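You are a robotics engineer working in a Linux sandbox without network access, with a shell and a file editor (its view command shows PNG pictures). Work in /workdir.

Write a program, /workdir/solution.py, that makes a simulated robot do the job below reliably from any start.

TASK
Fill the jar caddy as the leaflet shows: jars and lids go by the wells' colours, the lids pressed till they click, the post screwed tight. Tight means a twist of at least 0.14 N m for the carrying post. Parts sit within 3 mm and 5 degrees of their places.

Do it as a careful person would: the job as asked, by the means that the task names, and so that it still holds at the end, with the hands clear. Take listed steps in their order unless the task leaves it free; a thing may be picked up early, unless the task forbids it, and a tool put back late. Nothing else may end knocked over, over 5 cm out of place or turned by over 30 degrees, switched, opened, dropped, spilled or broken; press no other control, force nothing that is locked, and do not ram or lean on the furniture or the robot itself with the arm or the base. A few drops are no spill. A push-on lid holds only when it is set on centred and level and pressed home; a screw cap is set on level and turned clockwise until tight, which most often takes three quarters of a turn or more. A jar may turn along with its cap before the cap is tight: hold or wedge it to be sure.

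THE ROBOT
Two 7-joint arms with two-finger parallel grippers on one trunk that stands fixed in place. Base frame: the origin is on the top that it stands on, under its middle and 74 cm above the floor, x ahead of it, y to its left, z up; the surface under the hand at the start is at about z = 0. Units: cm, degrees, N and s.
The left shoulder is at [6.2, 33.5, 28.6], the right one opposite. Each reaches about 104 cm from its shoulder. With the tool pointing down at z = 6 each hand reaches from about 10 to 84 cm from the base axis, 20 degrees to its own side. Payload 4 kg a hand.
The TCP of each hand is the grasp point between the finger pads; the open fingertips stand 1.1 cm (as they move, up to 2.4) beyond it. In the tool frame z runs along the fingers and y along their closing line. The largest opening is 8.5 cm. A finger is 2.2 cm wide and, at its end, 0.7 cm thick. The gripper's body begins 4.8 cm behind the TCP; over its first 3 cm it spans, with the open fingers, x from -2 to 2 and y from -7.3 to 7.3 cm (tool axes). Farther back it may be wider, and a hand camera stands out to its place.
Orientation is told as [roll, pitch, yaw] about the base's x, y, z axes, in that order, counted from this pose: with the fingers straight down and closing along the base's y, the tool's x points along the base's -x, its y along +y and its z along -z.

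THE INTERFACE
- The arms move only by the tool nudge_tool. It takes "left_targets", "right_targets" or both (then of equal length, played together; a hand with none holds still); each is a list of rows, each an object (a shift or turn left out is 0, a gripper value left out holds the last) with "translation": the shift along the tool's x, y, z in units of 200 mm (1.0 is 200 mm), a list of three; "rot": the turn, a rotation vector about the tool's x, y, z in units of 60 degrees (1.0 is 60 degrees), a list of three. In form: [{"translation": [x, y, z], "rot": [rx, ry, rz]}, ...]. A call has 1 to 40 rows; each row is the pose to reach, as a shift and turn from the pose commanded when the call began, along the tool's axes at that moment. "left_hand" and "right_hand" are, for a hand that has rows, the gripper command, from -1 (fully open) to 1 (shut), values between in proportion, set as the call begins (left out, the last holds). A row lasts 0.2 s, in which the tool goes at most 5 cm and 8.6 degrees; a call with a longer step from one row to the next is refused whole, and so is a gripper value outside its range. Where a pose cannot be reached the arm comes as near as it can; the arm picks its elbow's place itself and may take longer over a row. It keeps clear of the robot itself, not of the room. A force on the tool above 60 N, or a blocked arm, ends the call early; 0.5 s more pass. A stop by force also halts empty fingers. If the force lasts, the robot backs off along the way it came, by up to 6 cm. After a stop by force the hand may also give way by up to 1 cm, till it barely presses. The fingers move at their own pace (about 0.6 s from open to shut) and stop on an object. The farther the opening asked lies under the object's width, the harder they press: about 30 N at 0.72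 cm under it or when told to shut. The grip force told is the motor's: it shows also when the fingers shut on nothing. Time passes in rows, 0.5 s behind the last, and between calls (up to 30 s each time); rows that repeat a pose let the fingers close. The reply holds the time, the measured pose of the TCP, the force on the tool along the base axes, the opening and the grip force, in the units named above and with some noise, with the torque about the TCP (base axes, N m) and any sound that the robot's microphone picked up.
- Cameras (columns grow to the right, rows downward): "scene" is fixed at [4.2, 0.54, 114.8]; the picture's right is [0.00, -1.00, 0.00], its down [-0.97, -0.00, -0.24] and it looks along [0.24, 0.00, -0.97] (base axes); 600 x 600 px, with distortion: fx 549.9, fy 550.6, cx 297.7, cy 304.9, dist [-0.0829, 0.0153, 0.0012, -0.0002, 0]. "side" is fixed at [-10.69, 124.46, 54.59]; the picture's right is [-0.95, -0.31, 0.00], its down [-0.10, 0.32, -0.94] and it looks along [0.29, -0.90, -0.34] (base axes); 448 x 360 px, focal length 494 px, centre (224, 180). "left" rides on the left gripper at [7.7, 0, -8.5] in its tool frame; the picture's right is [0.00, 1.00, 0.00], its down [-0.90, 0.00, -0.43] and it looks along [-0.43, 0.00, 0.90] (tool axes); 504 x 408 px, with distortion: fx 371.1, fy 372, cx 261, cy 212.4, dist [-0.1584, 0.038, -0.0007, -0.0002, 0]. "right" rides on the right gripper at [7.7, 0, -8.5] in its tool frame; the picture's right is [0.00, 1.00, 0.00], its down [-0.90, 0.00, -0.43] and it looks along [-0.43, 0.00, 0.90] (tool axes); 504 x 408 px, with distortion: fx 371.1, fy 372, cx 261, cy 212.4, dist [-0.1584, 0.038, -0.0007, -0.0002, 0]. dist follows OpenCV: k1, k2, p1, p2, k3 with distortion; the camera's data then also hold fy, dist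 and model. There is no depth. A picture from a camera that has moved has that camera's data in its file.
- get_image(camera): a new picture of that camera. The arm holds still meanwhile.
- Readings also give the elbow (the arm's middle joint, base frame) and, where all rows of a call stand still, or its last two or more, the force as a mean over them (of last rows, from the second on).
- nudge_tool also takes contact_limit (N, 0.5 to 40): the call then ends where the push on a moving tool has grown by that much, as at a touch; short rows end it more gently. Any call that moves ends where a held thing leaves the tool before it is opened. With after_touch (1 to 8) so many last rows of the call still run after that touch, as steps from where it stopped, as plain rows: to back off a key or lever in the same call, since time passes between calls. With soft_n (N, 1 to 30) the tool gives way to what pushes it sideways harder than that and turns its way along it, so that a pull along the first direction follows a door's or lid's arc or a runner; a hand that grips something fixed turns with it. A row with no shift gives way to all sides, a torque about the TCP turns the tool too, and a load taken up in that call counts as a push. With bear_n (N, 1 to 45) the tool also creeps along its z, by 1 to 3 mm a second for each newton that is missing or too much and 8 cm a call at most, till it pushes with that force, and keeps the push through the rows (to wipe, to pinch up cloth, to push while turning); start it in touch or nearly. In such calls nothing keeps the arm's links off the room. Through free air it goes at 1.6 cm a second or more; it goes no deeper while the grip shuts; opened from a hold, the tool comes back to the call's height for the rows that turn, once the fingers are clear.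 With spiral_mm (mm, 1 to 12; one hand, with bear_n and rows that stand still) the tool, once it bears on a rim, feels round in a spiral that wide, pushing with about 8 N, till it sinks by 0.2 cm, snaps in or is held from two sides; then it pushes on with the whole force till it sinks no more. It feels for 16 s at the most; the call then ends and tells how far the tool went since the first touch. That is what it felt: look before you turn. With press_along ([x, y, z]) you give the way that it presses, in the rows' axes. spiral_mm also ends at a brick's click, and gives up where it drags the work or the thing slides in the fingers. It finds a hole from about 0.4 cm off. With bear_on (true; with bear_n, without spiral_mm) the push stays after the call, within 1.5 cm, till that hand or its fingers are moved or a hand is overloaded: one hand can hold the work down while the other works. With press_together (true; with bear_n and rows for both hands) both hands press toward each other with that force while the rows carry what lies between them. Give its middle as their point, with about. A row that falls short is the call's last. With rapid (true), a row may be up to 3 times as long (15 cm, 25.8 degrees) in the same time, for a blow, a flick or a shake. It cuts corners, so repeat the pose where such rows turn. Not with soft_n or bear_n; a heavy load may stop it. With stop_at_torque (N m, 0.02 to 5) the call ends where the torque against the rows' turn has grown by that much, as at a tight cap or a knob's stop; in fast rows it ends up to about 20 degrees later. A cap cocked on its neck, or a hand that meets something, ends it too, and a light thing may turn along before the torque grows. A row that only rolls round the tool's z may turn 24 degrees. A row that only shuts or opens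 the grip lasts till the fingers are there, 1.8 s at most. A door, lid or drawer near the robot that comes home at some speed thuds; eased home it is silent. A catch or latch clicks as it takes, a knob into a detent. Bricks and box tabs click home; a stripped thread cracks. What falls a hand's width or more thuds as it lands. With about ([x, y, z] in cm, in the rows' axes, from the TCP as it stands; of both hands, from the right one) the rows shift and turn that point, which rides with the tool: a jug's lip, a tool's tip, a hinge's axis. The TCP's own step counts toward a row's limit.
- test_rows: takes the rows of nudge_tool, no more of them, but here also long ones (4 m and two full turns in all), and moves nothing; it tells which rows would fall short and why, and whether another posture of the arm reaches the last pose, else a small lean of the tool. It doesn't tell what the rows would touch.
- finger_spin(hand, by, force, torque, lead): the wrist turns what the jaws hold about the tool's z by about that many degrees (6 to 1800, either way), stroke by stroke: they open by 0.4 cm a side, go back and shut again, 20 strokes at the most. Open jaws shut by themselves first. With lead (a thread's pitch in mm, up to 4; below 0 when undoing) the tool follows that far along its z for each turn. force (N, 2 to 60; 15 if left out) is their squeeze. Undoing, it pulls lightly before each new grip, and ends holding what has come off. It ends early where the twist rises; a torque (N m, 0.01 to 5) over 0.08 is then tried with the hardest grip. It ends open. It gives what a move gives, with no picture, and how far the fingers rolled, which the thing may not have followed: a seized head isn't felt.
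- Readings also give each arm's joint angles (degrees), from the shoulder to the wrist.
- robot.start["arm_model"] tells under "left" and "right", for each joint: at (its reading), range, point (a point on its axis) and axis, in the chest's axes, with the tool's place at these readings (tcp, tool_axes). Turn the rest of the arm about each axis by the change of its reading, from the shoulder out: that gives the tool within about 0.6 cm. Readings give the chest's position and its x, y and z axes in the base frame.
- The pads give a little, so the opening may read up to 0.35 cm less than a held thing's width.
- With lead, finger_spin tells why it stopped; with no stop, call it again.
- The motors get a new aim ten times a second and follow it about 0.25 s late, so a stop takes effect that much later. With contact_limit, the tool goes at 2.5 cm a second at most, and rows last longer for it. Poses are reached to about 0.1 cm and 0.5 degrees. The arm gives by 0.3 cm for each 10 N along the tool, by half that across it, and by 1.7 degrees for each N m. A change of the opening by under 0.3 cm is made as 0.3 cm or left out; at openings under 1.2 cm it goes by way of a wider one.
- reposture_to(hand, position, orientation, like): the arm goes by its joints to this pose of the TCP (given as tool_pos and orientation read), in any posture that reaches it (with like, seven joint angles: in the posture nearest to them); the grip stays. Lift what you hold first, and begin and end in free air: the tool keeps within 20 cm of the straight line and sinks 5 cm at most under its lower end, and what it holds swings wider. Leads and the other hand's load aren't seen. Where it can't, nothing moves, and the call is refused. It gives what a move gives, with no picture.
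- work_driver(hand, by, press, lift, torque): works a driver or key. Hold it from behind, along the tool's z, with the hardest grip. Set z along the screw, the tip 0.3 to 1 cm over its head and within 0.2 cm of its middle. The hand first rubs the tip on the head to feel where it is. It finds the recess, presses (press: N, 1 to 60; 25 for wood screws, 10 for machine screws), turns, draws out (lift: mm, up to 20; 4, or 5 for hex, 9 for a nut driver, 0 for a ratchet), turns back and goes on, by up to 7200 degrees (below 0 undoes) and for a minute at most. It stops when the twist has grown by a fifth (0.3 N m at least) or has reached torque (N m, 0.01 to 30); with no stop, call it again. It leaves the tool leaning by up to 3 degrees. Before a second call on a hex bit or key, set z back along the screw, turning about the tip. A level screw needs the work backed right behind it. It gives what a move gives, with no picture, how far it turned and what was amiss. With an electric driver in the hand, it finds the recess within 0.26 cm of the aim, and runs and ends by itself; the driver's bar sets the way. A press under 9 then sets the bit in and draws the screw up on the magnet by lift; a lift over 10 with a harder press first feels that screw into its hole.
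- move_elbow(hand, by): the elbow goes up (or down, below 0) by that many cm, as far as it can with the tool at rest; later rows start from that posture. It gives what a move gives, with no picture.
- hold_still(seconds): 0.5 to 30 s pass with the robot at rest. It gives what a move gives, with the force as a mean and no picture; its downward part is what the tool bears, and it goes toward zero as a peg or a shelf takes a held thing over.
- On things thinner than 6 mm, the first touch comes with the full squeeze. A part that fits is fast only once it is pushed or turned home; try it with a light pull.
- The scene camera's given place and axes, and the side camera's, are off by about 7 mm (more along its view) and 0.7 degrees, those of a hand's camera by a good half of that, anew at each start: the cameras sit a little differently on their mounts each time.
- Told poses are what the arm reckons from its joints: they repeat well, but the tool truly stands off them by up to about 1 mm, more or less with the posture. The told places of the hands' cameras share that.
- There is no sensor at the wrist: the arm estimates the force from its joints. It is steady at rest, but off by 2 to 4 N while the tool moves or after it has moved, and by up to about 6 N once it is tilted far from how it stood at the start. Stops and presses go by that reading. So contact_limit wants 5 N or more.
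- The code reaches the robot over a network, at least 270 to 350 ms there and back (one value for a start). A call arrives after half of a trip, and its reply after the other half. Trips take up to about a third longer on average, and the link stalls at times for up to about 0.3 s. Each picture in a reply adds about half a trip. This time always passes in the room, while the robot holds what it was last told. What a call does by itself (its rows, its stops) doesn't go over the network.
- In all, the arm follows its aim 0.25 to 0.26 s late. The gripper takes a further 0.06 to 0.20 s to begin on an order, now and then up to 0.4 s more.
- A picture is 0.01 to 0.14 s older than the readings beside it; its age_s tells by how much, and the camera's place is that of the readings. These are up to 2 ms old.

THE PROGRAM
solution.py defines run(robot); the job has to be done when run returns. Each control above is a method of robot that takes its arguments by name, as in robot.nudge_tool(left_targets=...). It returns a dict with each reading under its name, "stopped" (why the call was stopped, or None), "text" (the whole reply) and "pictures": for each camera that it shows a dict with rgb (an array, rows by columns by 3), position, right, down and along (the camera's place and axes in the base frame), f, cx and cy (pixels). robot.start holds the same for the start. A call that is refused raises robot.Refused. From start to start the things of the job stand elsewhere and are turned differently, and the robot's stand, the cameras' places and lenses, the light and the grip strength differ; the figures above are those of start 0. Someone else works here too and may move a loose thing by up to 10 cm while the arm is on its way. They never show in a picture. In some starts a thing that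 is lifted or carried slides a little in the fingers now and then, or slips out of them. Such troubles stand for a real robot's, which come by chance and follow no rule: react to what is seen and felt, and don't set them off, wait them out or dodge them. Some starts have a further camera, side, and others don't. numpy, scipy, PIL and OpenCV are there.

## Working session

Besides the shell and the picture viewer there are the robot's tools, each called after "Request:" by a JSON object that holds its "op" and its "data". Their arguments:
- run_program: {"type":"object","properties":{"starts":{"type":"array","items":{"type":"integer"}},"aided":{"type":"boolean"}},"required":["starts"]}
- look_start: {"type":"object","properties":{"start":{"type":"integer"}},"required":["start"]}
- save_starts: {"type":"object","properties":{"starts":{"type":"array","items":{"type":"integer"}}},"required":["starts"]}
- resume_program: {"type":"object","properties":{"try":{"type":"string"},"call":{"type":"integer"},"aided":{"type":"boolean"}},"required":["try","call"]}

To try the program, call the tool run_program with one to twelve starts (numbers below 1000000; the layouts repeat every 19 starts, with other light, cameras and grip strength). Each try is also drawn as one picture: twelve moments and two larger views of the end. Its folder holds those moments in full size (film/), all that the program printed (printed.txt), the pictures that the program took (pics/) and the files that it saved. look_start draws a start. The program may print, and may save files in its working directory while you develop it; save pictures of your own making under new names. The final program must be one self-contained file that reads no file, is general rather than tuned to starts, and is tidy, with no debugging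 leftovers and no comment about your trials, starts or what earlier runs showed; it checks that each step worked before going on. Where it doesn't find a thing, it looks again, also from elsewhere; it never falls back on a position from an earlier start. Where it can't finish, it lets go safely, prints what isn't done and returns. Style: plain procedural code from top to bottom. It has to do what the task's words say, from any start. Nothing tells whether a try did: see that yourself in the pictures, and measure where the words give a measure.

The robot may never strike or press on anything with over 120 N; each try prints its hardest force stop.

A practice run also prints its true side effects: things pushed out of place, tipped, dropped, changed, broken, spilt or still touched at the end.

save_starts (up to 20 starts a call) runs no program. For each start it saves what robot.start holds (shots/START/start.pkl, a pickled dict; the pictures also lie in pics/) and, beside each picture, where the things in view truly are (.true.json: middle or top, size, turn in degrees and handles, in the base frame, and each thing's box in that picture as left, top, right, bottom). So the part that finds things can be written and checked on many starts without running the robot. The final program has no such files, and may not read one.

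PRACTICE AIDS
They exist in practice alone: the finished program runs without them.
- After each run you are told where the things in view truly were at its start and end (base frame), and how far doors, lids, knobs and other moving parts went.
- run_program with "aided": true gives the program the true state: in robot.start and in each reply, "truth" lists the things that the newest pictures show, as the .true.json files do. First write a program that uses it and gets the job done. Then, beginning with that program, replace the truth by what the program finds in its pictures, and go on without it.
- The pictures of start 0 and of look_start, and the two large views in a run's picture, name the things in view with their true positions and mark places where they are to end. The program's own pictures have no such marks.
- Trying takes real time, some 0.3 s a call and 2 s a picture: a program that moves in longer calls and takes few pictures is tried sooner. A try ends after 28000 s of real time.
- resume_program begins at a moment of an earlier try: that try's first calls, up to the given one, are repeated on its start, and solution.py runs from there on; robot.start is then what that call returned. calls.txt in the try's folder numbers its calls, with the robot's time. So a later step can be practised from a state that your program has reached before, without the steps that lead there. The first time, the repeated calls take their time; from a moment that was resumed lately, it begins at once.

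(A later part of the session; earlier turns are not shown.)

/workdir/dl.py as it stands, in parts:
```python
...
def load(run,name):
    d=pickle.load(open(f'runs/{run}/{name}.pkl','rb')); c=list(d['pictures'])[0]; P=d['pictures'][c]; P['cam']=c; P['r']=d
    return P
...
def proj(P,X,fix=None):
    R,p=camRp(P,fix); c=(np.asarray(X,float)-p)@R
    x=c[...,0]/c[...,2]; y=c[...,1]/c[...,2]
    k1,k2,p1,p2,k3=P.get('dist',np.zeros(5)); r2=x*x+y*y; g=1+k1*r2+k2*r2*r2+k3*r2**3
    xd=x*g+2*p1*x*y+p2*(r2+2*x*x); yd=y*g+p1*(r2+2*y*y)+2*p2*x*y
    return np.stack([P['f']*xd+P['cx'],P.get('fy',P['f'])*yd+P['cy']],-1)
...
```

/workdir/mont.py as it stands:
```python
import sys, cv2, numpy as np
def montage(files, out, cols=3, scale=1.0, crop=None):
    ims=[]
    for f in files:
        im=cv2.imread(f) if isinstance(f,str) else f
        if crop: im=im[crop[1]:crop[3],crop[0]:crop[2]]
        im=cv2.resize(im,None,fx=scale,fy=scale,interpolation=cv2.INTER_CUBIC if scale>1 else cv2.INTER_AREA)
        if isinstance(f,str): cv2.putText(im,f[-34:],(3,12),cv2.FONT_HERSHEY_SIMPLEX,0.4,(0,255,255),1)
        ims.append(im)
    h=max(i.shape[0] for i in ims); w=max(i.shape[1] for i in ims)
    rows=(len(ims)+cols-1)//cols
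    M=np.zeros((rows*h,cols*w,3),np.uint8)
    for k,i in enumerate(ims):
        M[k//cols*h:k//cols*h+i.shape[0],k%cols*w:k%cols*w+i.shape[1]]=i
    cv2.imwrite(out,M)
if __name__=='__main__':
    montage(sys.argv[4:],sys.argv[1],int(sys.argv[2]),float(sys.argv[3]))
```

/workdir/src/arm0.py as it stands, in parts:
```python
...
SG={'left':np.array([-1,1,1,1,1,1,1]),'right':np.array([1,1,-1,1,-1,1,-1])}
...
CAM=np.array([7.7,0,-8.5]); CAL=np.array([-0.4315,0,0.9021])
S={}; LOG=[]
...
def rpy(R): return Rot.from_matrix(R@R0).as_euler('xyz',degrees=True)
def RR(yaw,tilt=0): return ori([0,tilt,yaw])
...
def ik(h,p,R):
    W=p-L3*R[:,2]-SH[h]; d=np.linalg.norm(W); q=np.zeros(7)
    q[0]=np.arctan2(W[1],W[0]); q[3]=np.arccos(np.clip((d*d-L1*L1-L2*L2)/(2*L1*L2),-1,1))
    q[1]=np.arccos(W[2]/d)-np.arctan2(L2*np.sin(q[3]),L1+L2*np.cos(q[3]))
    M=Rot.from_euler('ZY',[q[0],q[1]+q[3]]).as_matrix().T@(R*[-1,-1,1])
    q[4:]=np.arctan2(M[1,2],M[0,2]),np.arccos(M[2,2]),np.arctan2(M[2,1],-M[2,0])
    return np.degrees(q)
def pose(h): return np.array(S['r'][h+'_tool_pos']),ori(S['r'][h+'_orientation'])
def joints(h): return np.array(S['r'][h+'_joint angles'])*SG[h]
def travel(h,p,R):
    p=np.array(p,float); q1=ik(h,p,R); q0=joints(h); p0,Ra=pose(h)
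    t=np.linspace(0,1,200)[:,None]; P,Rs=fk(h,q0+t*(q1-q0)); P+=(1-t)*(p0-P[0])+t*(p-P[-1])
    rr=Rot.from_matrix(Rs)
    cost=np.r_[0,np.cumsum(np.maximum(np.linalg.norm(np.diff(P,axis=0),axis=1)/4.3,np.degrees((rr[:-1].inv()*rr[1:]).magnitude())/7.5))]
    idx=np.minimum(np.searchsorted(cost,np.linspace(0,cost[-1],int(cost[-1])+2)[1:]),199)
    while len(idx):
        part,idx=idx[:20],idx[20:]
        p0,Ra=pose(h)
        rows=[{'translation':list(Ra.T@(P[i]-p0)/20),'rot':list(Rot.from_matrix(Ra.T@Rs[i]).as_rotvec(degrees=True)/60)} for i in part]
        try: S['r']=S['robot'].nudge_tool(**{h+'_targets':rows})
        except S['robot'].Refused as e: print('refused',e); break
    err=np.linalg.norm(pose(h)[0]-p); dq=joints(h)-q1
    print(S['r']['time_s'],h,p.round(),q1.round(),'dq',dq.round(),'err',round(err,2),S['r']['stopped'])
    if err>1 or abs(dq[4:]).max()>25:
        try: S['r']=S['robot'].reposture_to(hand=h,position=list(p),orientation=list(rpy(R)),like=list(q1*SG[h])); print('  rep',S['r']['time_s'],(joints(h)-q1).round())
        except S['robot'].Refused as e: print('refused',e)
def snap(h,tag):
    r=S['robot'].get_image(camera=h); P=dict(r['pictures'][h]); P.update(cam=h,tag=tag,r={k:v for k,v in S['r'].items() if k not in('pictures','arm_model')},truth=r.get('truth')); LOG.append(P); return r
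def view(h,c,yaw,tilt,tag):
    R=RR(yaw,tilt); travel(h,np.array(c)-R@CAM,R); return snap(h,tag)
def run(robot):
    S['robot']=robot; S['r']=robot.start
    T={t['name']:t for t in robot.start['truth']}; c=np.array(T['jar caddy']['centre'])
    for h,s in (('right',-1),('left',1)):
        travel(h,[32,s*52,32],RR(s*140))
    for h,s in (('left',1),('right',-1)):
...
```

View /workdir/v/a.png

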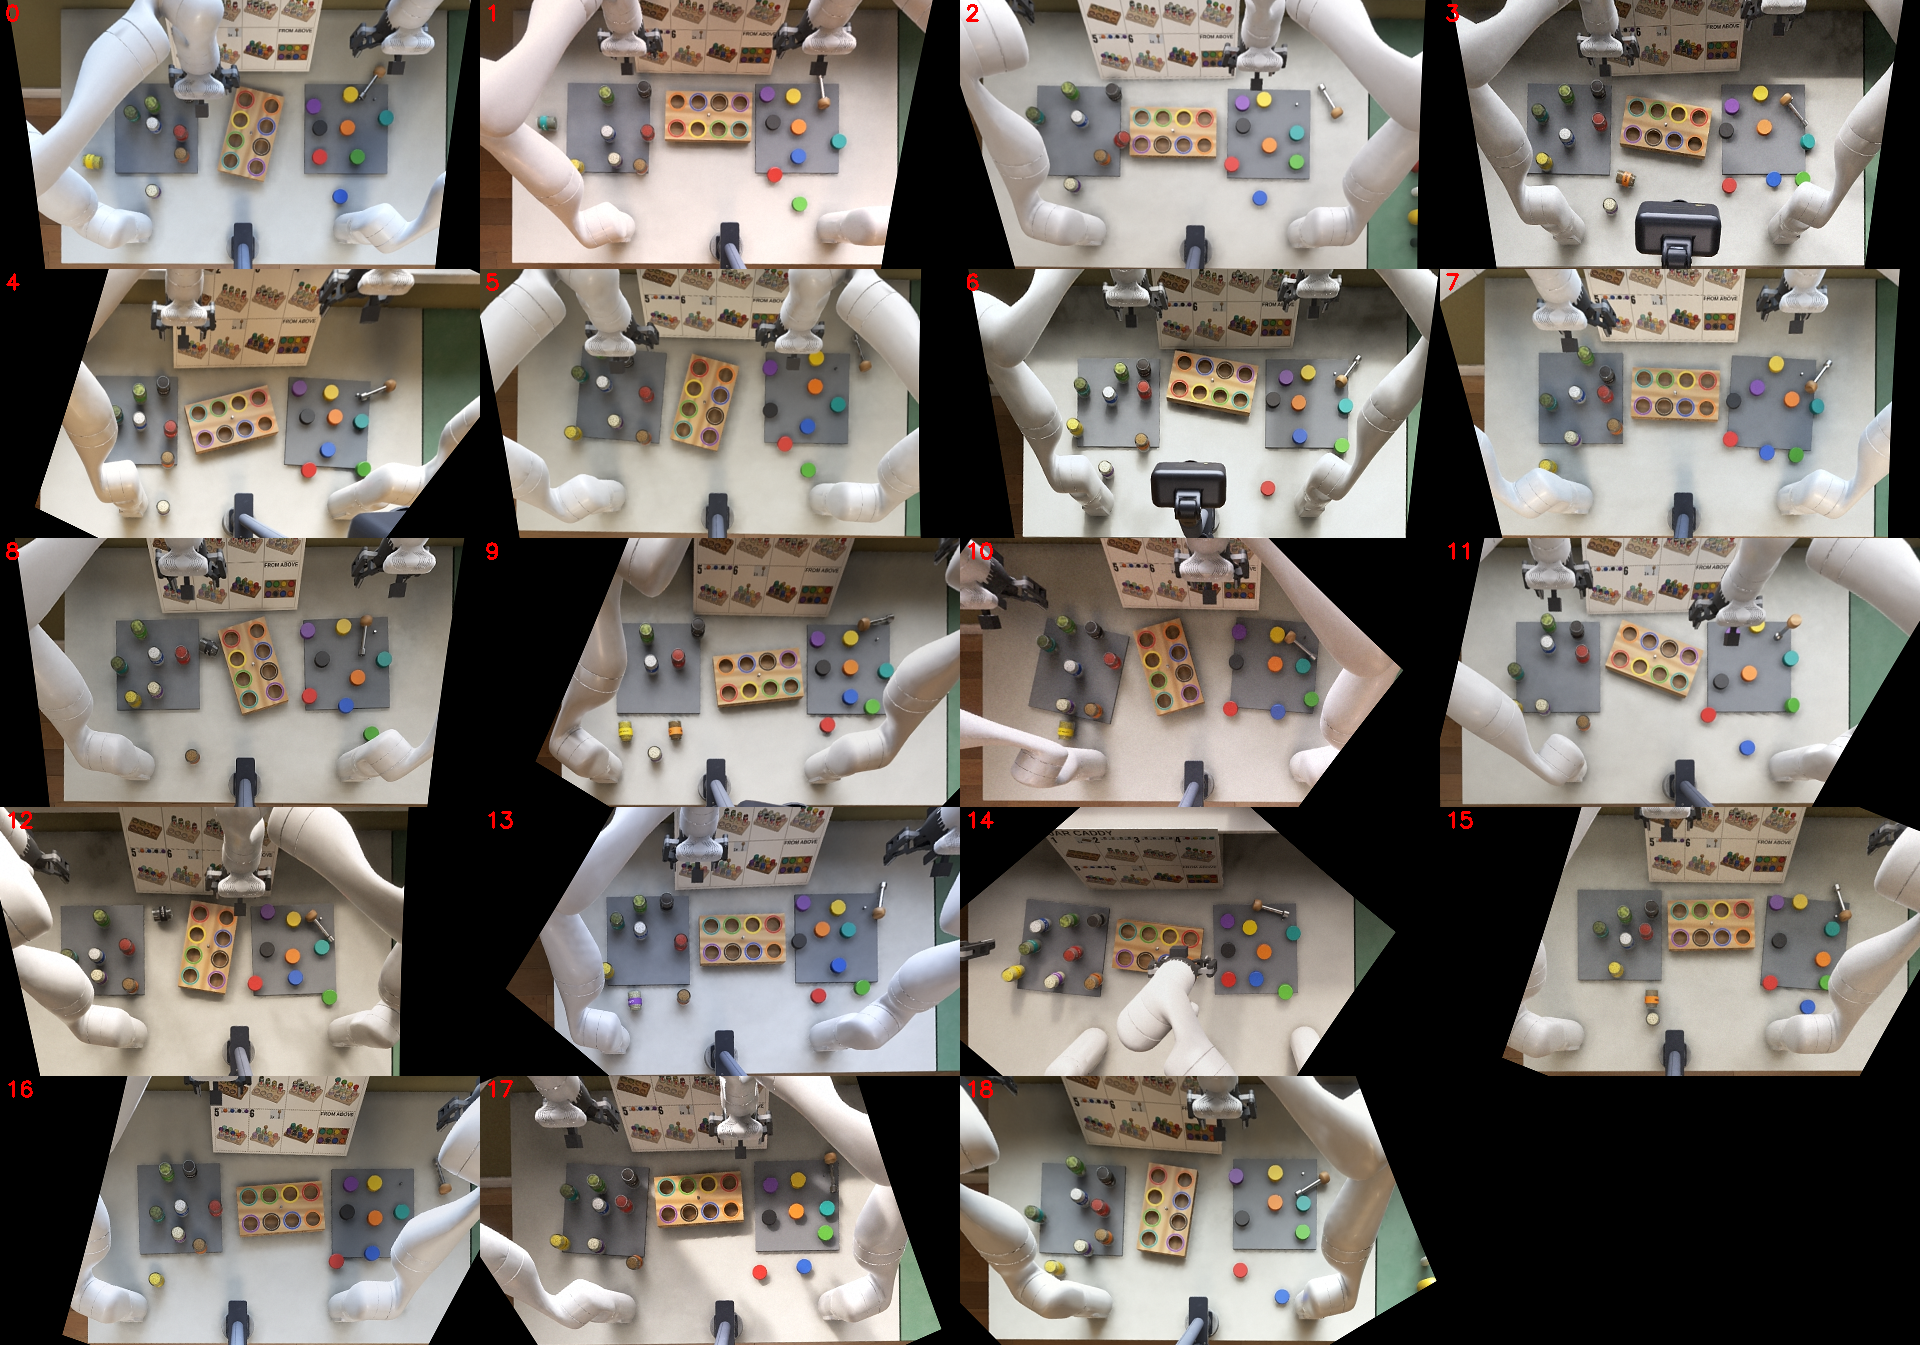

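```bash
cd /workdir && cat > cover.py <<'E'
from dl import *
import sys; sys.path.insert(0,'src')
from arm0 import RR,CAM,CAL,ik
from mont import montage
L=pickle.load(open('runs/011_start29/log.pkl','rb')); P0=L[0]
V=[((24,56,38),195,8),((36,62,40),265,5),((56,50,42),195,10),((54,16,42),170,5),((24,15,38),170,6),((33,6,40),90,0),((36,12,38),15,0)]
X=np.stack(np.meshgrid(np.arange(70,-8,-.25),np.arange(80,-20,-.25),[2.],indexing='ij'),-1)[:,:,0]
cnt=np.zeros(X.shape[:2]); ims=[]
for c,y,t in V:
    R=RR(y,t); P=dict(P0,position=c,right=R[:,1],along=R@CAL,down=np.cross(R@CAL,R[:,1]))
    uv=proj(P,X); d=(X-c); cz=d@P['along']/np.linalg.norm(d,axis=-1)
    ok=(uv[...,0]>15)&(uv[...,0]<489)&(uv[...,1]>15)&(uv[...,1]<393)&(cz>0.7)&~((uv[...,1]>280)&(abs(uv[...,0]-261)>125))
    for k in np.linspace(0,1,30):
        Y=X+k*(c-X); ok&=~((np.hypot(Y[...,0]-6,Y[...,1]-33)<5.5)&(Y[...,2]<36))
    cnt+=ok; print(ik('left',c-R@CAM,R).round())
im=cv2.applyColorMap((cnt*40).astype(np.uint8),cv2.COLORMAP_JET)
for x in range(0,70,10):
    for y in range(-10,80,10): cv2.putText(im,'%d'%cnt[(70-x)*4,(80-y)*4],((80-y)*4-3,(70-x)*4+3),0,0.35,(255,255,255),1)
cv2.imwrite('v/a.png',cv2.resize(im,None,fx=1.6,fy=1.6))
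E
python cover.py
```

```text
[ 69. -11.   0. 121.  -7.  66.  57.]
[ 34.   7.   0.  99.   4.  71. -53.]
[20. 15.  0. 87. -1. 68.  5.]
[-22.  14.   0.  86.   1.  75. -12.]
[-63. -16.   0. 124.   5.  69. -55.]
[-36.   4.   0. 101.   0.  75.  54.]
[-27.  16.   0.  90.  -0.  74. 138.]
```

View /workdir/v/a.png

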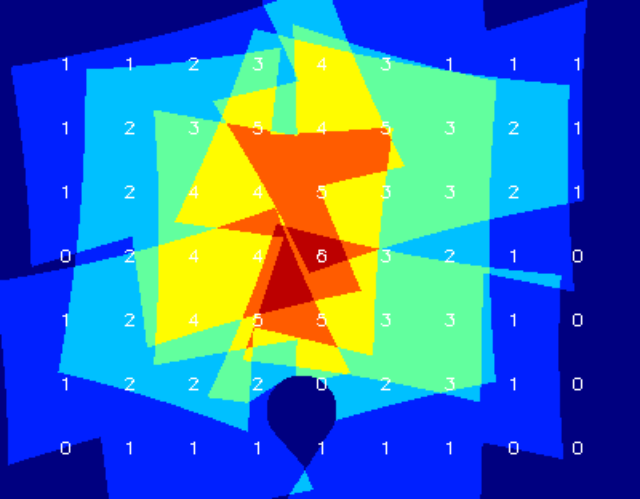

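```bash
cd /workdir && python - <<'E'
s=open('src/arm0.py').read()
s=s[:s.index('def travel')]+'''
def travel(h,p,R):
    p=np.array(p,float); q1=ik(h,p,R)
    try: S['r']=S['robot'].reposture_to(hand=h,position=list(p),orientation=list(rpy(R)),like=list(q1*SG[h]))
    except S['robot'].Refused as e: print('refused',h,p.round(),e); return False
    if S['r']['stopped'] or abs(joints(h)-q1).max()>15: print(S['r']['time_s'],h,p.round(),(joints(h)-q1).round(),S['r']['stopped'])
    return True
def snap(h,tag):
    r=S['robot'].get_image(camera=h); P=dict(r['pictures'][h]); P.update(cam=h,tag=tag,r={k:v for k,v in S['r'].items() if k not in('pictures','arm_model')},truth=r.get('truth')); LOG.append(P); return r
def view(h,c,yaw,tilt,tag):
    R=RR(yaw,tilt); travel(h,np.array(c)-R@CAM,R); return snap(h,tag)
def run(robot):
    S['robot']=robot; S['r']=robot.start
    T={t['name']:t for t in robot.start['truth']}; c=np.array(T['jar caddy']['centre']) if 'jar caddy' in T else np.array([37,0,2.3])
    for h,s in sorted((('right',-1),('left',1)),key=lambda a:-a[1]*pose(a[0])[0][1]):
        travel(h,[32,s*52,32],RR(s*140))
    for h,s in (('left',1),('right',-1)):
        for (x,y,z),yaw,t in [((24,56,38),195,8),((36,62,40),265,5),((56,50,42),195,10),((54,16,42),170,5),((24,15,38),170,6),((33,6,40),90,0),((44,36,40),75,3),((36,12,38),15,0)]:
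            view(h,[x,s*y,z],s*yaw,t,'s')
        az=np.degrees(np.arctan2(c[1]-s*33,c[0]-6))
        for y,t,d,off in ((65,12,25,5),(150,-5,24,-5),(210,15,27,5),(295,-5,23,-4)):
            R=RR(az+s*y,t); view(h,c+R[:,1]*off-R@CAL*d-R[:,0]*3,az+s*y,t,'c')
        travel(h,[32,s*52,32],RR(s*180))
    snap('scene','scene')
    pickle.dump(LOG,open('log.pkl','wb'))
'''
open('solution.py','w').write(s)
E
```

```text
(no output)
```

Request:
{"op": "run_program", "data": {"starts": [20,21,22,23,24,25,26,27,28,30], "aided": true}}

```text
start 20: the program ran to its end; ended at 137 s after 53 calls; force stops 0; side effects: none; picture: runs/012_start20/film.png
truly, at the start (base frame, cm): jar caddy middle [40.1, 5.7, 2.3], turned 89.0 degrees; caper jar middle [38.1, 55.6, 2.1], turned 179.0 degrees; pistachio jar middle [46.1, 36.8, 3.8], turned -91.0 degrees; lemon zest jar middle [24.4, 46.0, 3.8], turned -170.0 degrees; chilli jar middle [34.7, 24.2, 3.8], turned 94.0 degrees; garlic jar middle [26.3, 34.1, 3.8], turned -81.0 degrees; pepper jar middle [47.7, 25.3, 3.8], turned -77.0 degrees; salt jar middle [34.5, 36.2, 3.8], turned 106.0 degrees; cumin jar middle [24.5, 26.4, 3.8], turned -138.0 degrees; teal lid middle [32.6, -34.6, 1.6], turned 87.0 degrees; green lid middle [13.4, -22.9, 0.8], turned -17.0 degrees; yellow lid middle [46.5, -20.5, 1.6], turned 46.0 degrees; red lid middle [22.4, -15.0, 1.4], turned -58.0 degrees; purple lid middle [47.1, -12.5, 1.6], turned -146.0 degrees; black lid middle [38.5, -14.4, 1.6], turned 23.0 degrees; blue lid middle [28.0, -22.2, 1.6], turned 90.0 degrees
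truly, at the end (base frame, cm): jar caddy middle [40.1, 5.7, 2.3], turned 89.0 degrees; caper jar middle [38.1, 55.6, 2.1], turned 179.0 degrees; pistachio jar middle [46.1, 36.8, 3.8], turned -91.0 degrees; lemon zest jar middle [24.4, 46.0, 3.8], turned -170.0 degrees; chilli jar middle [34.7, 24.2, 3.8], turned 94.0 degrees; garlic jar middle [26.3, 34.1, 3.8], turned -81.0 degrees; pepper jar middle [47.7, 25.3, 3.8], turned -77.0 degrees; salt jar middle [34.5, 36.2, 3.8], turned 106.0 degrees; cumin jar middle [24.5, 26.4, 3.8], turned -138.0 degrees; teal lid middle [32.6, -34.6, 1.6], turned 87.0 degrees; green lid middle [13.4, -22.9, 0.8], turned -17.0 degrees; yellow lid middle [46.5, -20.5, 1.6], turned 46.0 degrees; red lid middle [22.4, -15.0, 1.4], turned -58.0 degrees; purple lid middle [47.1, -12.5, 1.6], turned -146.0 degrees; black lid middle [38.5, -14.4, 1.6], turned 23.0 degrees; blue lid middle [28.0, -22.2, 1.6], turned 90.0 degrees

start 21: the program ran to its end; ended at 142 s after 53 calls; force stops 0; side effects: none; picture: runs/012_start21/film.png
truly, at the start (base frame, cm): jar caddy middle [36.5, 7.5, 2.3], turned -90.0 degrees; caper jar middle [40.3, 49.0, 3.8], turned 92.0 degrees; pistachio jar middle [47.9, 38.6, 3.8], turned 56.0 degrees; lemon zest jar middle [26.3, 48.6, 3.8], turned -58.0 degrees; chilli jar middle [33.7, 23.0, 3.6], turned -89.0 degrees; garlic jar middle [19.6, 37.8, 3.0], turned 95.0 degrees; pepper jar middle [47.7, 25.5, 3.8], turned 121.0 degrees; salt jar middle [39.5, 35.7, 3.8], turned 14.0 degrees; cumin jar middle [28.0, 28.7, 3.8], turned -90.0 degrees; teal lid middle [37.0, -30.7, 1.6], turned 90.0 degrees; green lid middle [28.0, -30.7, 1.6], turned 90.0 degrees; yellow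 lid middle [47.2, -20.4, 1.6], turned 163.0 degrees; red lid middle [27.0, -10.6, 1.6], turned -168.0 degrees; purple lid middle [46.0, -13.7, 1.6], turned 90.0 degrees; black lid middle [39.0, -14.0, 1.6], turned 160.0 degrees; blue lid middle [16.8, -19.5, 0.8], turned 141.0 degrees
truly, at the end (base frame, cm): jar caddy middle [36.5, 7.5, 2.3], turned -90.0 degrees; caper jar middle [40.3, 49.0, 3.8], turned 92.0 degrees; pistachio jar middle [47.9, 38.6, 3.8], turned 56.0 degrees; lemon zest jar middle [26.3, 48.6, 3.8], turned -58.0 degrees; chilli jar middle [33.7, 23.0, 3.6], turned -89.0 degrees; garlic jar middle [19.6, 37.8, 3.0], turned 95.0 degrees; pepper jar middle [47.7, 25.5, 3.8], turned 121.0 degrees; salt jar middle [39.5, 35.7, 3.8], turned 14.0 degrees; cumin jar middle [28.0, 28.7, 3.8], turned -90.0 degrees; teal lid middle [37.0, -30.7, 1.6], turned 90.0 degrees; green lid middle [28.0, -30.7, 1.6], turned 90.0 degrees; yellow lid middle [47.2, -20.4, 1.6], turned 163.0 degrees; red lid middle [27.0, -10.6, 1.6], turned -168.0 degrees; purple lid middle [46.0, -13.7, 1.6], turned 90.0 degrees; black lid middle [39.0, -14.0, 1.6], turned 160.0 degrees; blue lid middle [16.8, -19.5, 0.8], turned 141.0 degrees

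start 22: the program ran to its end; ended at 134 s after 53 calls; force stops 0; side effects: none; picture: runs/012_start22/film.png
truly, at the start (base frame, cm): jar caddy middle [37.0, 3.2, 2.3], turned -99.0 degrees; caper jar middle [40.4, 41.2, 3.8], turned -111.0 degrees; pistachio jar middle [46.1, 33.2, 3.8], turned -91.0 degrees; lemon zest jar middle [25.9, 40.1, 3.8], turned 57.0 degrees; chilli jar middle [37.7, 23.2, 3.8], turned -93.0 degrees; garlic jar middle [12.5, 20.2, 3.0], turned 105.0 degrees; pepper jar middle [47.3, 23.5, 3.8], turned -10.0 degrees; salt jar middle [33.2, 33.2, 3.8], turned 117.0 degrees; cumin jar middle [21.1, 15.6, 2.1], turned 163.0 degrees; teal lid middle [32.7, -40.6, 1.5], turned -138.0 degrees; green lid middle [21.1, -39.1, 1.2], turned 20.0 degrees; yellow lid middle [47.4, -26.1, 1.6], turned -32.0 degrees; red lid middle [19.4, -16.4, 0.8], turned -87.0 degrees; purple lid middle [43.5, -17.2, 1.6], turned -75.0 degrees; black lid middle [36.1, -15.4, 1.6], turned -92.0 degrees; blue lid middle [21.2, -30.1, 1.2], turned -60.0 degrees
truly, at the end (base frame, cm): jar caddy middle [37.0, 3.2, 2.3], turned -99.0 degrees; caper jar middle [40.4, 41.2, 3.8], turned -111.0 degrees; pistachio jar middle [46.1, 33.2, 3.8], turned -91.0 degrees; lemon zest jar middle [25.9, 40.1, 3.8], turned 57.0 degrees; chilli jar middle [37.7, 23.2, 3.8], turned -93.0 degrees; garlic jar middle [12.5, 20.2, 3.0], turned 105.0 degrees; pepper jar middle [47.3, 23.5, 3.8], turned -10.0 degrees; salt jar middle [33.2, 33.2, 3.8], turned 117.0 degrees; cumin jar middle [21.1, 15.6, 2.1], turned 163.0 degrees; teal lid middle [32.7, -40.6, 1.5], turned -138.0 degrees; green lid middle [21.1, -39.1, 1.2], turned 20.0 degrees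; yellow lid middle [47.4, -26.1, 1.6], turned -32.0 degrees; red lid middle [19.4, -16.4, 0.8], turned -87.0 degrees; purple lid middle [43.5, -17.2, 1.6], turned -75.0 degrees; black lid middle [36.1, -15.4, 1.6], turned -92.0 degrees; blue lid middle [21.2, -30.1, 1.2], turned -60.0 degrees

start 23: the program ran to its end; ended at 138 s after 53 calls; force stops 0; side effects: none; picture: runs/012_start23/film.png
truly, at the start (base frame, cm): jar caddy middle [31.9, 2.5, 2.3], turned -75.0 degrees; caper jar middle [32.3, 38.1, 3.8], turned 95.0 degrees; pistachio jar middle [38.8, 30.9, 3.8], turned -162.0 degrees; lemon zest jar middle [22.9, 43.4, 3.8], turned 79.0 degrees; chilli jar middle [28.0, 21.4, 3.8], turned -83.0 degrees; garlic jar middle [4.1, 23.4, 3.0], turned -16.0 degrees; pepper jar middle [41.0, 23.7, 3.8], turned -90.0 degrees; salt jar middle [30.3, 30.8, 3.8], turned 23.0 degrees; cumin jar middle [18.7, 22.2, 3.8], turned 176.0 degrees; teal lid middle [31.9, -38.2, 1.6], turned 33.0 degrees; green lid middle [17.1, -39.1, 1.4], turned -44.0 degrees; yellow lid middle [40.9, -28.6, 1.6], turned 87.0 degrees; red lid middle [16.6, -22.0, 1.3], turned 11.0 degrees; purple lid middle [42.1, -18.8, 1.6], turned -108.0 degrees; black lid middle [33.3, -21.3, 1.6], turned -6.0 degrees; blue lid middle [22.9, -27.8, 1.6], turned 87.0 degrees
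truly, at the end (base frame, cm): jar caddy middle [31.9, 2.5, 2.3], turned -75.0 degrees; caper jar middle [32.3, 38.1, 3.8], turned 95.0 degrees; pistachio jar middle [38.8, 30.9, 3.8], turned -162.0 degrees; lemon zest jar middle [22.9, 43.4, 3.8], turned 79.0 degrees; chilli jar middle [28.0, 21.4, 3.8], turned -83.0 degrees; garlic jar middle [4.1, 23.4, 3.0], turned -16.0 degrees; pepper jar middle [41.0, 23.7, 3.8], turned -90.0 degrees; salt jar middle [30.3, 30.8, 3.8], turned 23.0 degrees; cumin jar middle [18.7, 22.2, 3.8], turned 176.0 degrees; teal lid middle [31.9, -38.2, 1.6], turned 33.0 degrees; green lid middle [17.1, -39.1, 1.4], turned -44.0 degrees; yellow lid middle [40.9, -28.6, 1.6], turned 87.0 degrees; red lid middle [16.6, -22.0, 1.3], turned 11.0 degrees; purple lid middle [42.1, -18.8, 1.6], turned -108.0 degrees; black lid middle [33.3, -21.3, 1.6], turned -6.0 degrees; blue lid middle [22.9, -27.8, 1.6], turned 87.0 degrees

start 24: the program ran to its end; ended at 138 s after 53 calls; force stops 0; side effects: none; picture: runs/012_start24/film.png
truly, at the start (base frame, cm): jar caddy middle [34.6, 4.4, 2.3], turned -14.0 degrees; caper jar middle [42.1, 41.7, 3.8], turned -108.0 degrees; pistachio jar middle [49.5, 36.1, 3.8], turned 172.0 degrees; lemon zest jar middle [24.4, 43.5, 3.8], turned -49.0 degrees; chilli jar middle [36.5, 21.8, 3.8], turned -94.0 degrees; garlic jar middle [28.1, 31.0, 3.8], turned -94.0 degrees; pepper jar middle [46.7, 28.1, 3.8], turned 131.0 degrees; salt jar middle [39.4, 34.5, 3.8], turned 174.0 degrees; cumin jar middle [23.6, 22.5, 3.8], turned -71.0 degrees; teal lid middle [34.8, -36.4, 1.6], turned 57.0 degrees; green lid middle [14.7, -27.9, 0.8], turned -35.0 degrees; yellow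 lid middle [49.0, -29.5, 1.6], turned -22.0 degrees; red lid middle [22.6, -20.4, 1.5], turned -147.0 degrees; purple lid middle [45.7, -15.4, 1.6], turned 56.0 degrees; black lid middle [32.8, -15.7, 1.6], turned -80.0 degrees; blue lid middle [28.0, -27.2, 1.6], turned 90.0 degrees
truly, at the end (base frame, cm): jar caddy middle [34.6, 4.4, 2.3], turned -14.0 degrees; caper jar middle [42.1, 41.7, 3.8], turned -108.0 degrees; pistachio jar middle [49.5, 36.1, 3.8], turned 172.0 degrees; lemon zest jar middle [24.4, 43.5, 3.8], turned -49.0 degrees; chilli jar middle [36.5, 21.8, 3.8], turned -94.0 degrees; garlic jar middle [28.1, 31.0, 3.8], turned -94.0 degrees; pepper jar middle [46.7, 28.1, 3.8], turned 131.0 degrees; salt jar middle [39.4, 34.5, 3.8], turned 174.0 degrees; cumin jar middle [23.6, 22.5, 3.8], turned -71.0 degrees; teal lid middle [34.8, -36.4, 1.6], turned 57.0 degrees; green lid middle [14.7, -27.9, 0.8], turned -35.0 degrees; yellow lid middle [49.0, -29.5, 1.6], turned -22.0 degrees; red lid middle [22.6, -20.4, 1.5], turned -147.0 degrees; purple lid middle [45.7, -15.4, 1.6], turned 56.0 degrees; black lid middle [32.8, -15.7, 1.6], turned -80.0 degrees; blue lid middle [28.0, -27.2, 1.6], turned 90.0 degrees

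start 25: the program ran to its end; ended at 135 s after 53 calls; force stops 0; side effects: none; picture: runs/012_start25/film.png
truly, at the start (base frame, cm): jar caddy middle [42.6, -2.4, 2.3], turned 80.0 degrees; caper jar middle [40.3, 37.8, 3.8], turned -55.0 degrees; pistachio jar middle [44.9, 25.6, 3.8], turned -36.0 degrees; lemon zest jar middle [27.9, 39.9, 3.8], turned 41.0 degrees; chilli jar middle [39.3, 18.5, 3.8], turned 0.0 degrees; garlic jar middle [15.2, 30.3, 3.0], turned -171.0 degrees; pepper jar middle [46.0, 18.7, 3.8], turned -90.0 degrees; salt jar middle [37.7, 29.1, 3.8], turned 5.0 degrees; cumin jar middle [23.4, 19.1, 3.8], turned -17.0 degrees; teal lid middle [35.7, -44.0, 1.6], turned 132.0 degrees; green lid middle [23.3, -42.9, 1.6], turned -165.0 degrees; yellow lid middle [46.0, -32.2, 1.6], turned 90.0 degrees; red lid middle [10.1, -20.1, 0.8], turned -32.0 degrees; purple lid middle [44.5, -25.4, 1.6], turned -179.0 degrees; black lid middle [37.6, -21.4, 1.6], turned 26.0 degrees; blue lid middle [26.2, -29.8, 1.6], turned -159.0 degrees
truly, at the end (base frame, cm): jar caddy middle [42.6, -2.4, 2.3], turned 80.0 degrees; caper jar middle [40.3, 37.8, 3.8], turned -55.0 degrees; pistachio jar middle [44.9, 25.6, 3.8], turned -36.0 degrees; lemon zest jar middle [27.9, 39.9, 3.8], turned 41.0 degrees; chilli jar middle [39.3, 18.5, 3.8], turned 0.0 degrees; garlic jar middle [15.2, 30.3, 3.0], turned -171.0 degrees; pepper jar middle [46.0, 18.7, 3.8], turned -90.0 degrees; salt jar middle [37.7, 29.1, 3.8], turned 5.0 degrees; cumin jar middle [23.4, 19.1, 3.8], turned -17.0 degrees; teal lid middle [35.7, -44.0, 1.6], turned 132.0 degrees; green lid middle [23.3, -42.9, 1.6], turned -165.0 degrees; yellow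 lid middle [46.0, -32.2, 1.6], turned 90.0 degrees; red lid middle [10.1, -20.1, 0.8], turned -32.0 degrees; purple lid middle [44.5, -25.4, 1.6], turned -179.0 degrees; black lid middle [37.6, -21.4, 1.6], turned 26.0 degrees; blue lid middle [26.2, -29.8, 1.6], turned -159.0 degrees

start 26: the program ran to its end; ended at 136 s after 53 calls; force stops 0; side effects: none; picture: runs/012_start26/film.png
truly, at the start (base frame, cm): jar caddy middle [37.7, 2.8, 2.3], turned -92.0 degrees; caper jar middle [34.7, 40.7, 3.8], turned -14.0 degrees; pistachio jar middle [48.6, 29.6, 3.8], turned -72.0 degrees; lemon zest jar middle [15.4, 41.1, 3.0], turned 157.0 degrees; chilli jar middle [37.0, 23.7, 3.8], turned -90.0 degrees; garlic jar middle [23.8, 33.4, 3.8], turned -122.0 degrees; pepper jar middle [42.7, 23.1, 3.8], turned -85.0 degrees; salt jar middle [37.0, 32.2, 3.8], turned -90.0 degrees; cumin jar middle [27.4, 20.8, 3.8], turned -37.0 degrees; teal lid middle [34.4, -40.3, 1.4], turned 176.0 degrees; green lid middle [19.6, -34.0, 1.3], turned -138.0 degrees; yellow lid middle [47.1, -27.8, 1.6], turned 42.0 degrees; red lid middle [24.2, -13.9, 1.6], turned 70.0 degrees; purple lid middle [39.9, -22.0, 1.6], turned -163.0 degrees; black lid middle [35.9, -14.9, 1.6], turned -85.0 degrees; blue lid middle [20.3, -25.1, 1.3], turned 56.0 degrees
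truly, at the end (base frame, cm): jar caddy middle [37.7, 2.8, 2.3], turned -92.0 degrees; caper jar middle [34.7, 40.7, 3.8], turned -14.0 degrees; pistachio jar middle [48.6, 29.6, 3.8], turned -72.0 degrees; lemon zest jar middle [15.4, 41.1, 3.0], turned 157.0 degrees; chilli jar middle [37.0, 23.7, 3.8], turned -90.0 degrees; garlic jar middle [23.8, 33.4, 3.8], turned -122.0 degrees; pepper jar middle [42.7, 23.1, 3.8], turned -85.0 degrees; salt jar middle [37.0, 32.2, 3.8], turned -90.0 degrees; cumin jar middle [27.4, 20.8, 3.8], turned -37.0 degrees; teal lid middle [34.4, -40.3, 1.4], turned 176.0 degrees; green lid middle [19.6, -34.0, 1.3], turned -138.0 degrees; yellow lid middle [47.1, -27.8, 1.6], turned 42.0 degrees; red lid middle [24.2, -13.9, 1.6], turned 70.0 degrees; purple lid middle [39.9, -22.0, 1.6], turned -163.0 degrees; black lid middle [35.9, -14.9, 1.6], turned -85.0 degrees; blue lid middle [20.3, -25.1, 1.3], turned 56.0 degrees

start 27: the program ran to its end; ended at 134 s after 53 calls; force stops 0; side effects: none; picture: runs/012_start27/film.png
truly, at the start (base frame, cm): jar caddy middle [36.4, -2.1, 2.3], turned 17.0 degrees; caper jar middle [35.8, 38.4, 3.8], turned 23.0 degrees; pistachio jar middle [46.8, 32.5, 3.8], turned -102.0 degrees; lemon zest jar middle [25.7, 34.2, 3.8], turned -145.0 degrees; chilli jar middle [38.9, 19.3, 3.8], turned -2.0 degrees; garlic jar middle [28.5, 27.5, 3.8], turned -89.0 degrees; pepper jar middle [42.1, 11.4, 2.1], turned -26.0 degrees; salt jar middle [38.8, 27.4, 3.8], turned -71.0 degrees; cumin jar middle [8.4, 16.1, 3.0], turned -16.0 degrees; teal lid middle [38.7, -42.1, 1.6], turned 150.0 degrees; green lid middle [16.1, -38.8, 0.8], turned -174.0 degrees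; yellow lid middle [48.6, -29.7, 1.6], turned 146.0 degrees; red lid middle [27.5, -19.5, 1.6], turned -161.0 degrees; purple lid middle [47.5, -18.8, 1.6], turned 114.0 degrees; black lid middle [38.7, -23.3, 1.6], turned -150.0 degrees; blue lid middle [24.6, -30.7, 1.6], turned -136.0 degrees
truly, at the end (base frame, cm): jar caddy middle [36.4, -2.1, 2.3], turned 17.0 degrees; caper jar middle [35.8, 38.4, 3.8], turned 23.0 degrees; pistachio jar middle [46.8, 32.5, 3.8], turned -102.0 degrees; lemon zest jar middle [25.7, 34.2, 3.8], turned -145.0 degrees; chilli jar middle [38.9, 19.3, 3.8], turned -2.0 degrees; garlic jar middle [28.5, 27.5, 3.8], turned -89.0 degrees; pepper jar middle [42.1, 11.4, 2.1], turned -26.0 degrees; salt jar middle [38.8, 27.4, 3.8], turned -71.0 degrees; cumin jar middle [8.4, 16.1, 3.0], turned -16.0 degrees; teal lid middle [38.7, -42.1, 1.6], turned 150.0 degrees; green lid middle [16.1, -38.8, 0.8], turned -174.0 degrees; yellow lid middle [48.6, -29.7, 1.6], turned 146.0 degrees; red lid middle [27.5, -19.5, 1.6], turned -161.0 degrees; purple lid middle [47.5, -18.8, 1.6], turned 114.0 degrees; black lid middle [38.7, -23.3, 1.6], turned -150.0 degrees; blue lid middle [24.6, -30.7, 1.6], turned -136.0 degrees

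start 28: the program ran to its end; ended at 147 s after 53 calls; force stops 0; side effects: none; picture: runs/012_start28/film.png
truly, at the start (base frame, cm): jar caddy middle [33.8, -13.5, 2.3], turned 96.0 degrees; caper jar middle [39.7, 29.2, 3.8], turned -69.0 degrees; pistachio jar middle [46.0, 20.4, 3.8], turned -118.0 degrees; lemon zest jar middle [17.0, 27.1, 2.1], turned 96.0 degrees; chilli jar middle [38.5, 10.9, 3.8], turned -121.0 degrees; garlic jar middle [10.0, 18.0, 3.0], turned 154.0 degrees; pepper jar middle [47.6, 5.0, 3.8], turned -129.0 degrees; salt jar middle [36.7, 19.0, 3.8], turned 52.0 degrees; cumin jar middle [17.3, 11.9, 2.1], turned 96.0 degrees; teal lid middle [36.1, -53.3, 1.6], turned -28.0 degrees; green lid middle [24.9, -49.0, 1.6], turned -5.0 degrees; yellow lid middle [46.0, -42.2, 1.6], turned 90.0 degrees; red lid middle [19.5, -35.5, 0.8], turned 132.0 degrees; purple lid middle [45.7, -32.0, 1.6], turned 89.0 degrees; black lid middle [37.0, -33.7, 1.6], turned 90.0 degrees; blue lid middle [28.0, -42.2, 1.6], turned 90.0 degrees
truly, at the end (base frame, cm): jar caddy middle [33.8, -13.5, 2.3], turned 96.0 degrees; caper jar middle [39.7, 29.2, 3.8], turned -69.0 degrees; pistachio jar middle [46.0, 20.4, 3.8], turned -118.0 degrees; lemon zest jar middle [17.0, 27.1, 2.1], turned 96.0 degrees; chilli jar middle [38.5, 10.9, 3.8], turned -121.0 degrees; garlic jar middle [10.0, 18.0, 3.0], turned 154.0 degrees; pepper jar middle [47.6, 5.0, 3.8], turned -129.0 degrees; salt jar middle [36.7, 19.0, 3.8], turned 52.0 degrees; cumin jar middle [17.3, 11.9, 2.1], turned 96.0 degrees; teal lid middle [36.1, -53.3, 1.6], turned -28.0 degrees; green lid middle [24.9, -49.0, 1.6], turned -5.0 degrees; yellow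 lid middle [46.0, -42.2, 1.6], turned 90.0 degrees; red lid middle [19.5, -35.5, 0.8], turned 132.0 degrees; purple lid middle [45.7, -32.0, 1.6], turned 89.0 degrees; black lid middle [37.0, -33.7, 1.6], turned 90.0 degrees; blue lid middle [28.0, -42.2, 1.6], turned 90.0 degrees

start 30: the program ran to its end; ended at 140 s after 53 calls; force stops 0; side effects: none; picture: runs/012_start30/film.png
truly, at the start (base frame, cm): jar caddy middle [38.9, 7.6, 2.3], turned 69.0 degrees; caper jar middle [34.5, 49.4, 3.8], turned 42.0 degrees; pistachio jar middle [48.9, 39.6, 3.8], turned -171.0 degrees; lemon zest jar middle [23.7, 49.8, 3.8], turned -2.0 degrees; chilli jar middle [39.6, 29.4, 3.8], turned -168.0 degrees; garlic jar middle [23.9, 41.4, 3.8], turned -71.0 degrees; pepper jar middle [46.8, 31.0, 3.8], turned 6.0 degrees; salt jar middle [42.4, 39.7, 3.8], turned -150.0 degrees; cumin jar middle [19.2, 29.3, 3.0], turned -162.0 degrees; teal lid middle [39.1, -34.5, 1.6], turned -119.0 degrees; green lid middle [24.8, -35.1, 1.5], turned 135.0 degrees; yellow lid middle [49.4, -24.0, 1.6], turned 20.0 degrees; red lid middle [21.9, -9.2, 1.2], turned -106.0 degrees; purple lid middle [46.4, -16.5, 1.6], turned 75.0 degrees; black lid middle [32.1, -13.0, 1.6], turned -40.0 degrees; blue lid middle [11.8, -21.4, 0.8], turned -69.0 degrees
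truly, at the end (base frame, cm): jar caddy middle [38.9, 7.6, 2.3], turned 69.0 degrees; caper jar middle [34.5, 49.4, 3.8], turned 42.0 degrees; pistachio jar middle [48.9, 39.6, 3.8], turned -171.0 degrees; lemon zest jar middle [23.7, 49.8, 3.8], turned -2.0 degrees; chilli jar middle [39.6, 29.4, 3.8], turned -168.0 degrees; garlic jar middle [23.9, 41.4, 3.8], turned -71.0 degrees; pepper jar middle [46.8, 31.0, 3.8], turned 6.0 degrees; salt jar middle [42.4, 39.7, 3.8], turned -150.0 degrees; cumin jar middle [19.2, 29.3, 3.0], turned -162.0 degrees; teal lid middle [39.1, -34.5, 1.6], turned -119.0 degrees; green lid middle [24.8, -35.1, 1.5], turned 135.0 degrees; yellow lid middle [49.4, -24.0, 1.6], turned 20.0 degrees; red lid middle [21.9, -9.2, 1.2], turned -106.0 degrees; purple lid middle [46.4, -16.5, 1.6], turned 75.0 degrees; black lid middle [32.1, -13.0, 1.6], turned -40.0 degrees; blue lid middle [11.8, -21.4, 0.8], turned -69.0 degrees
```

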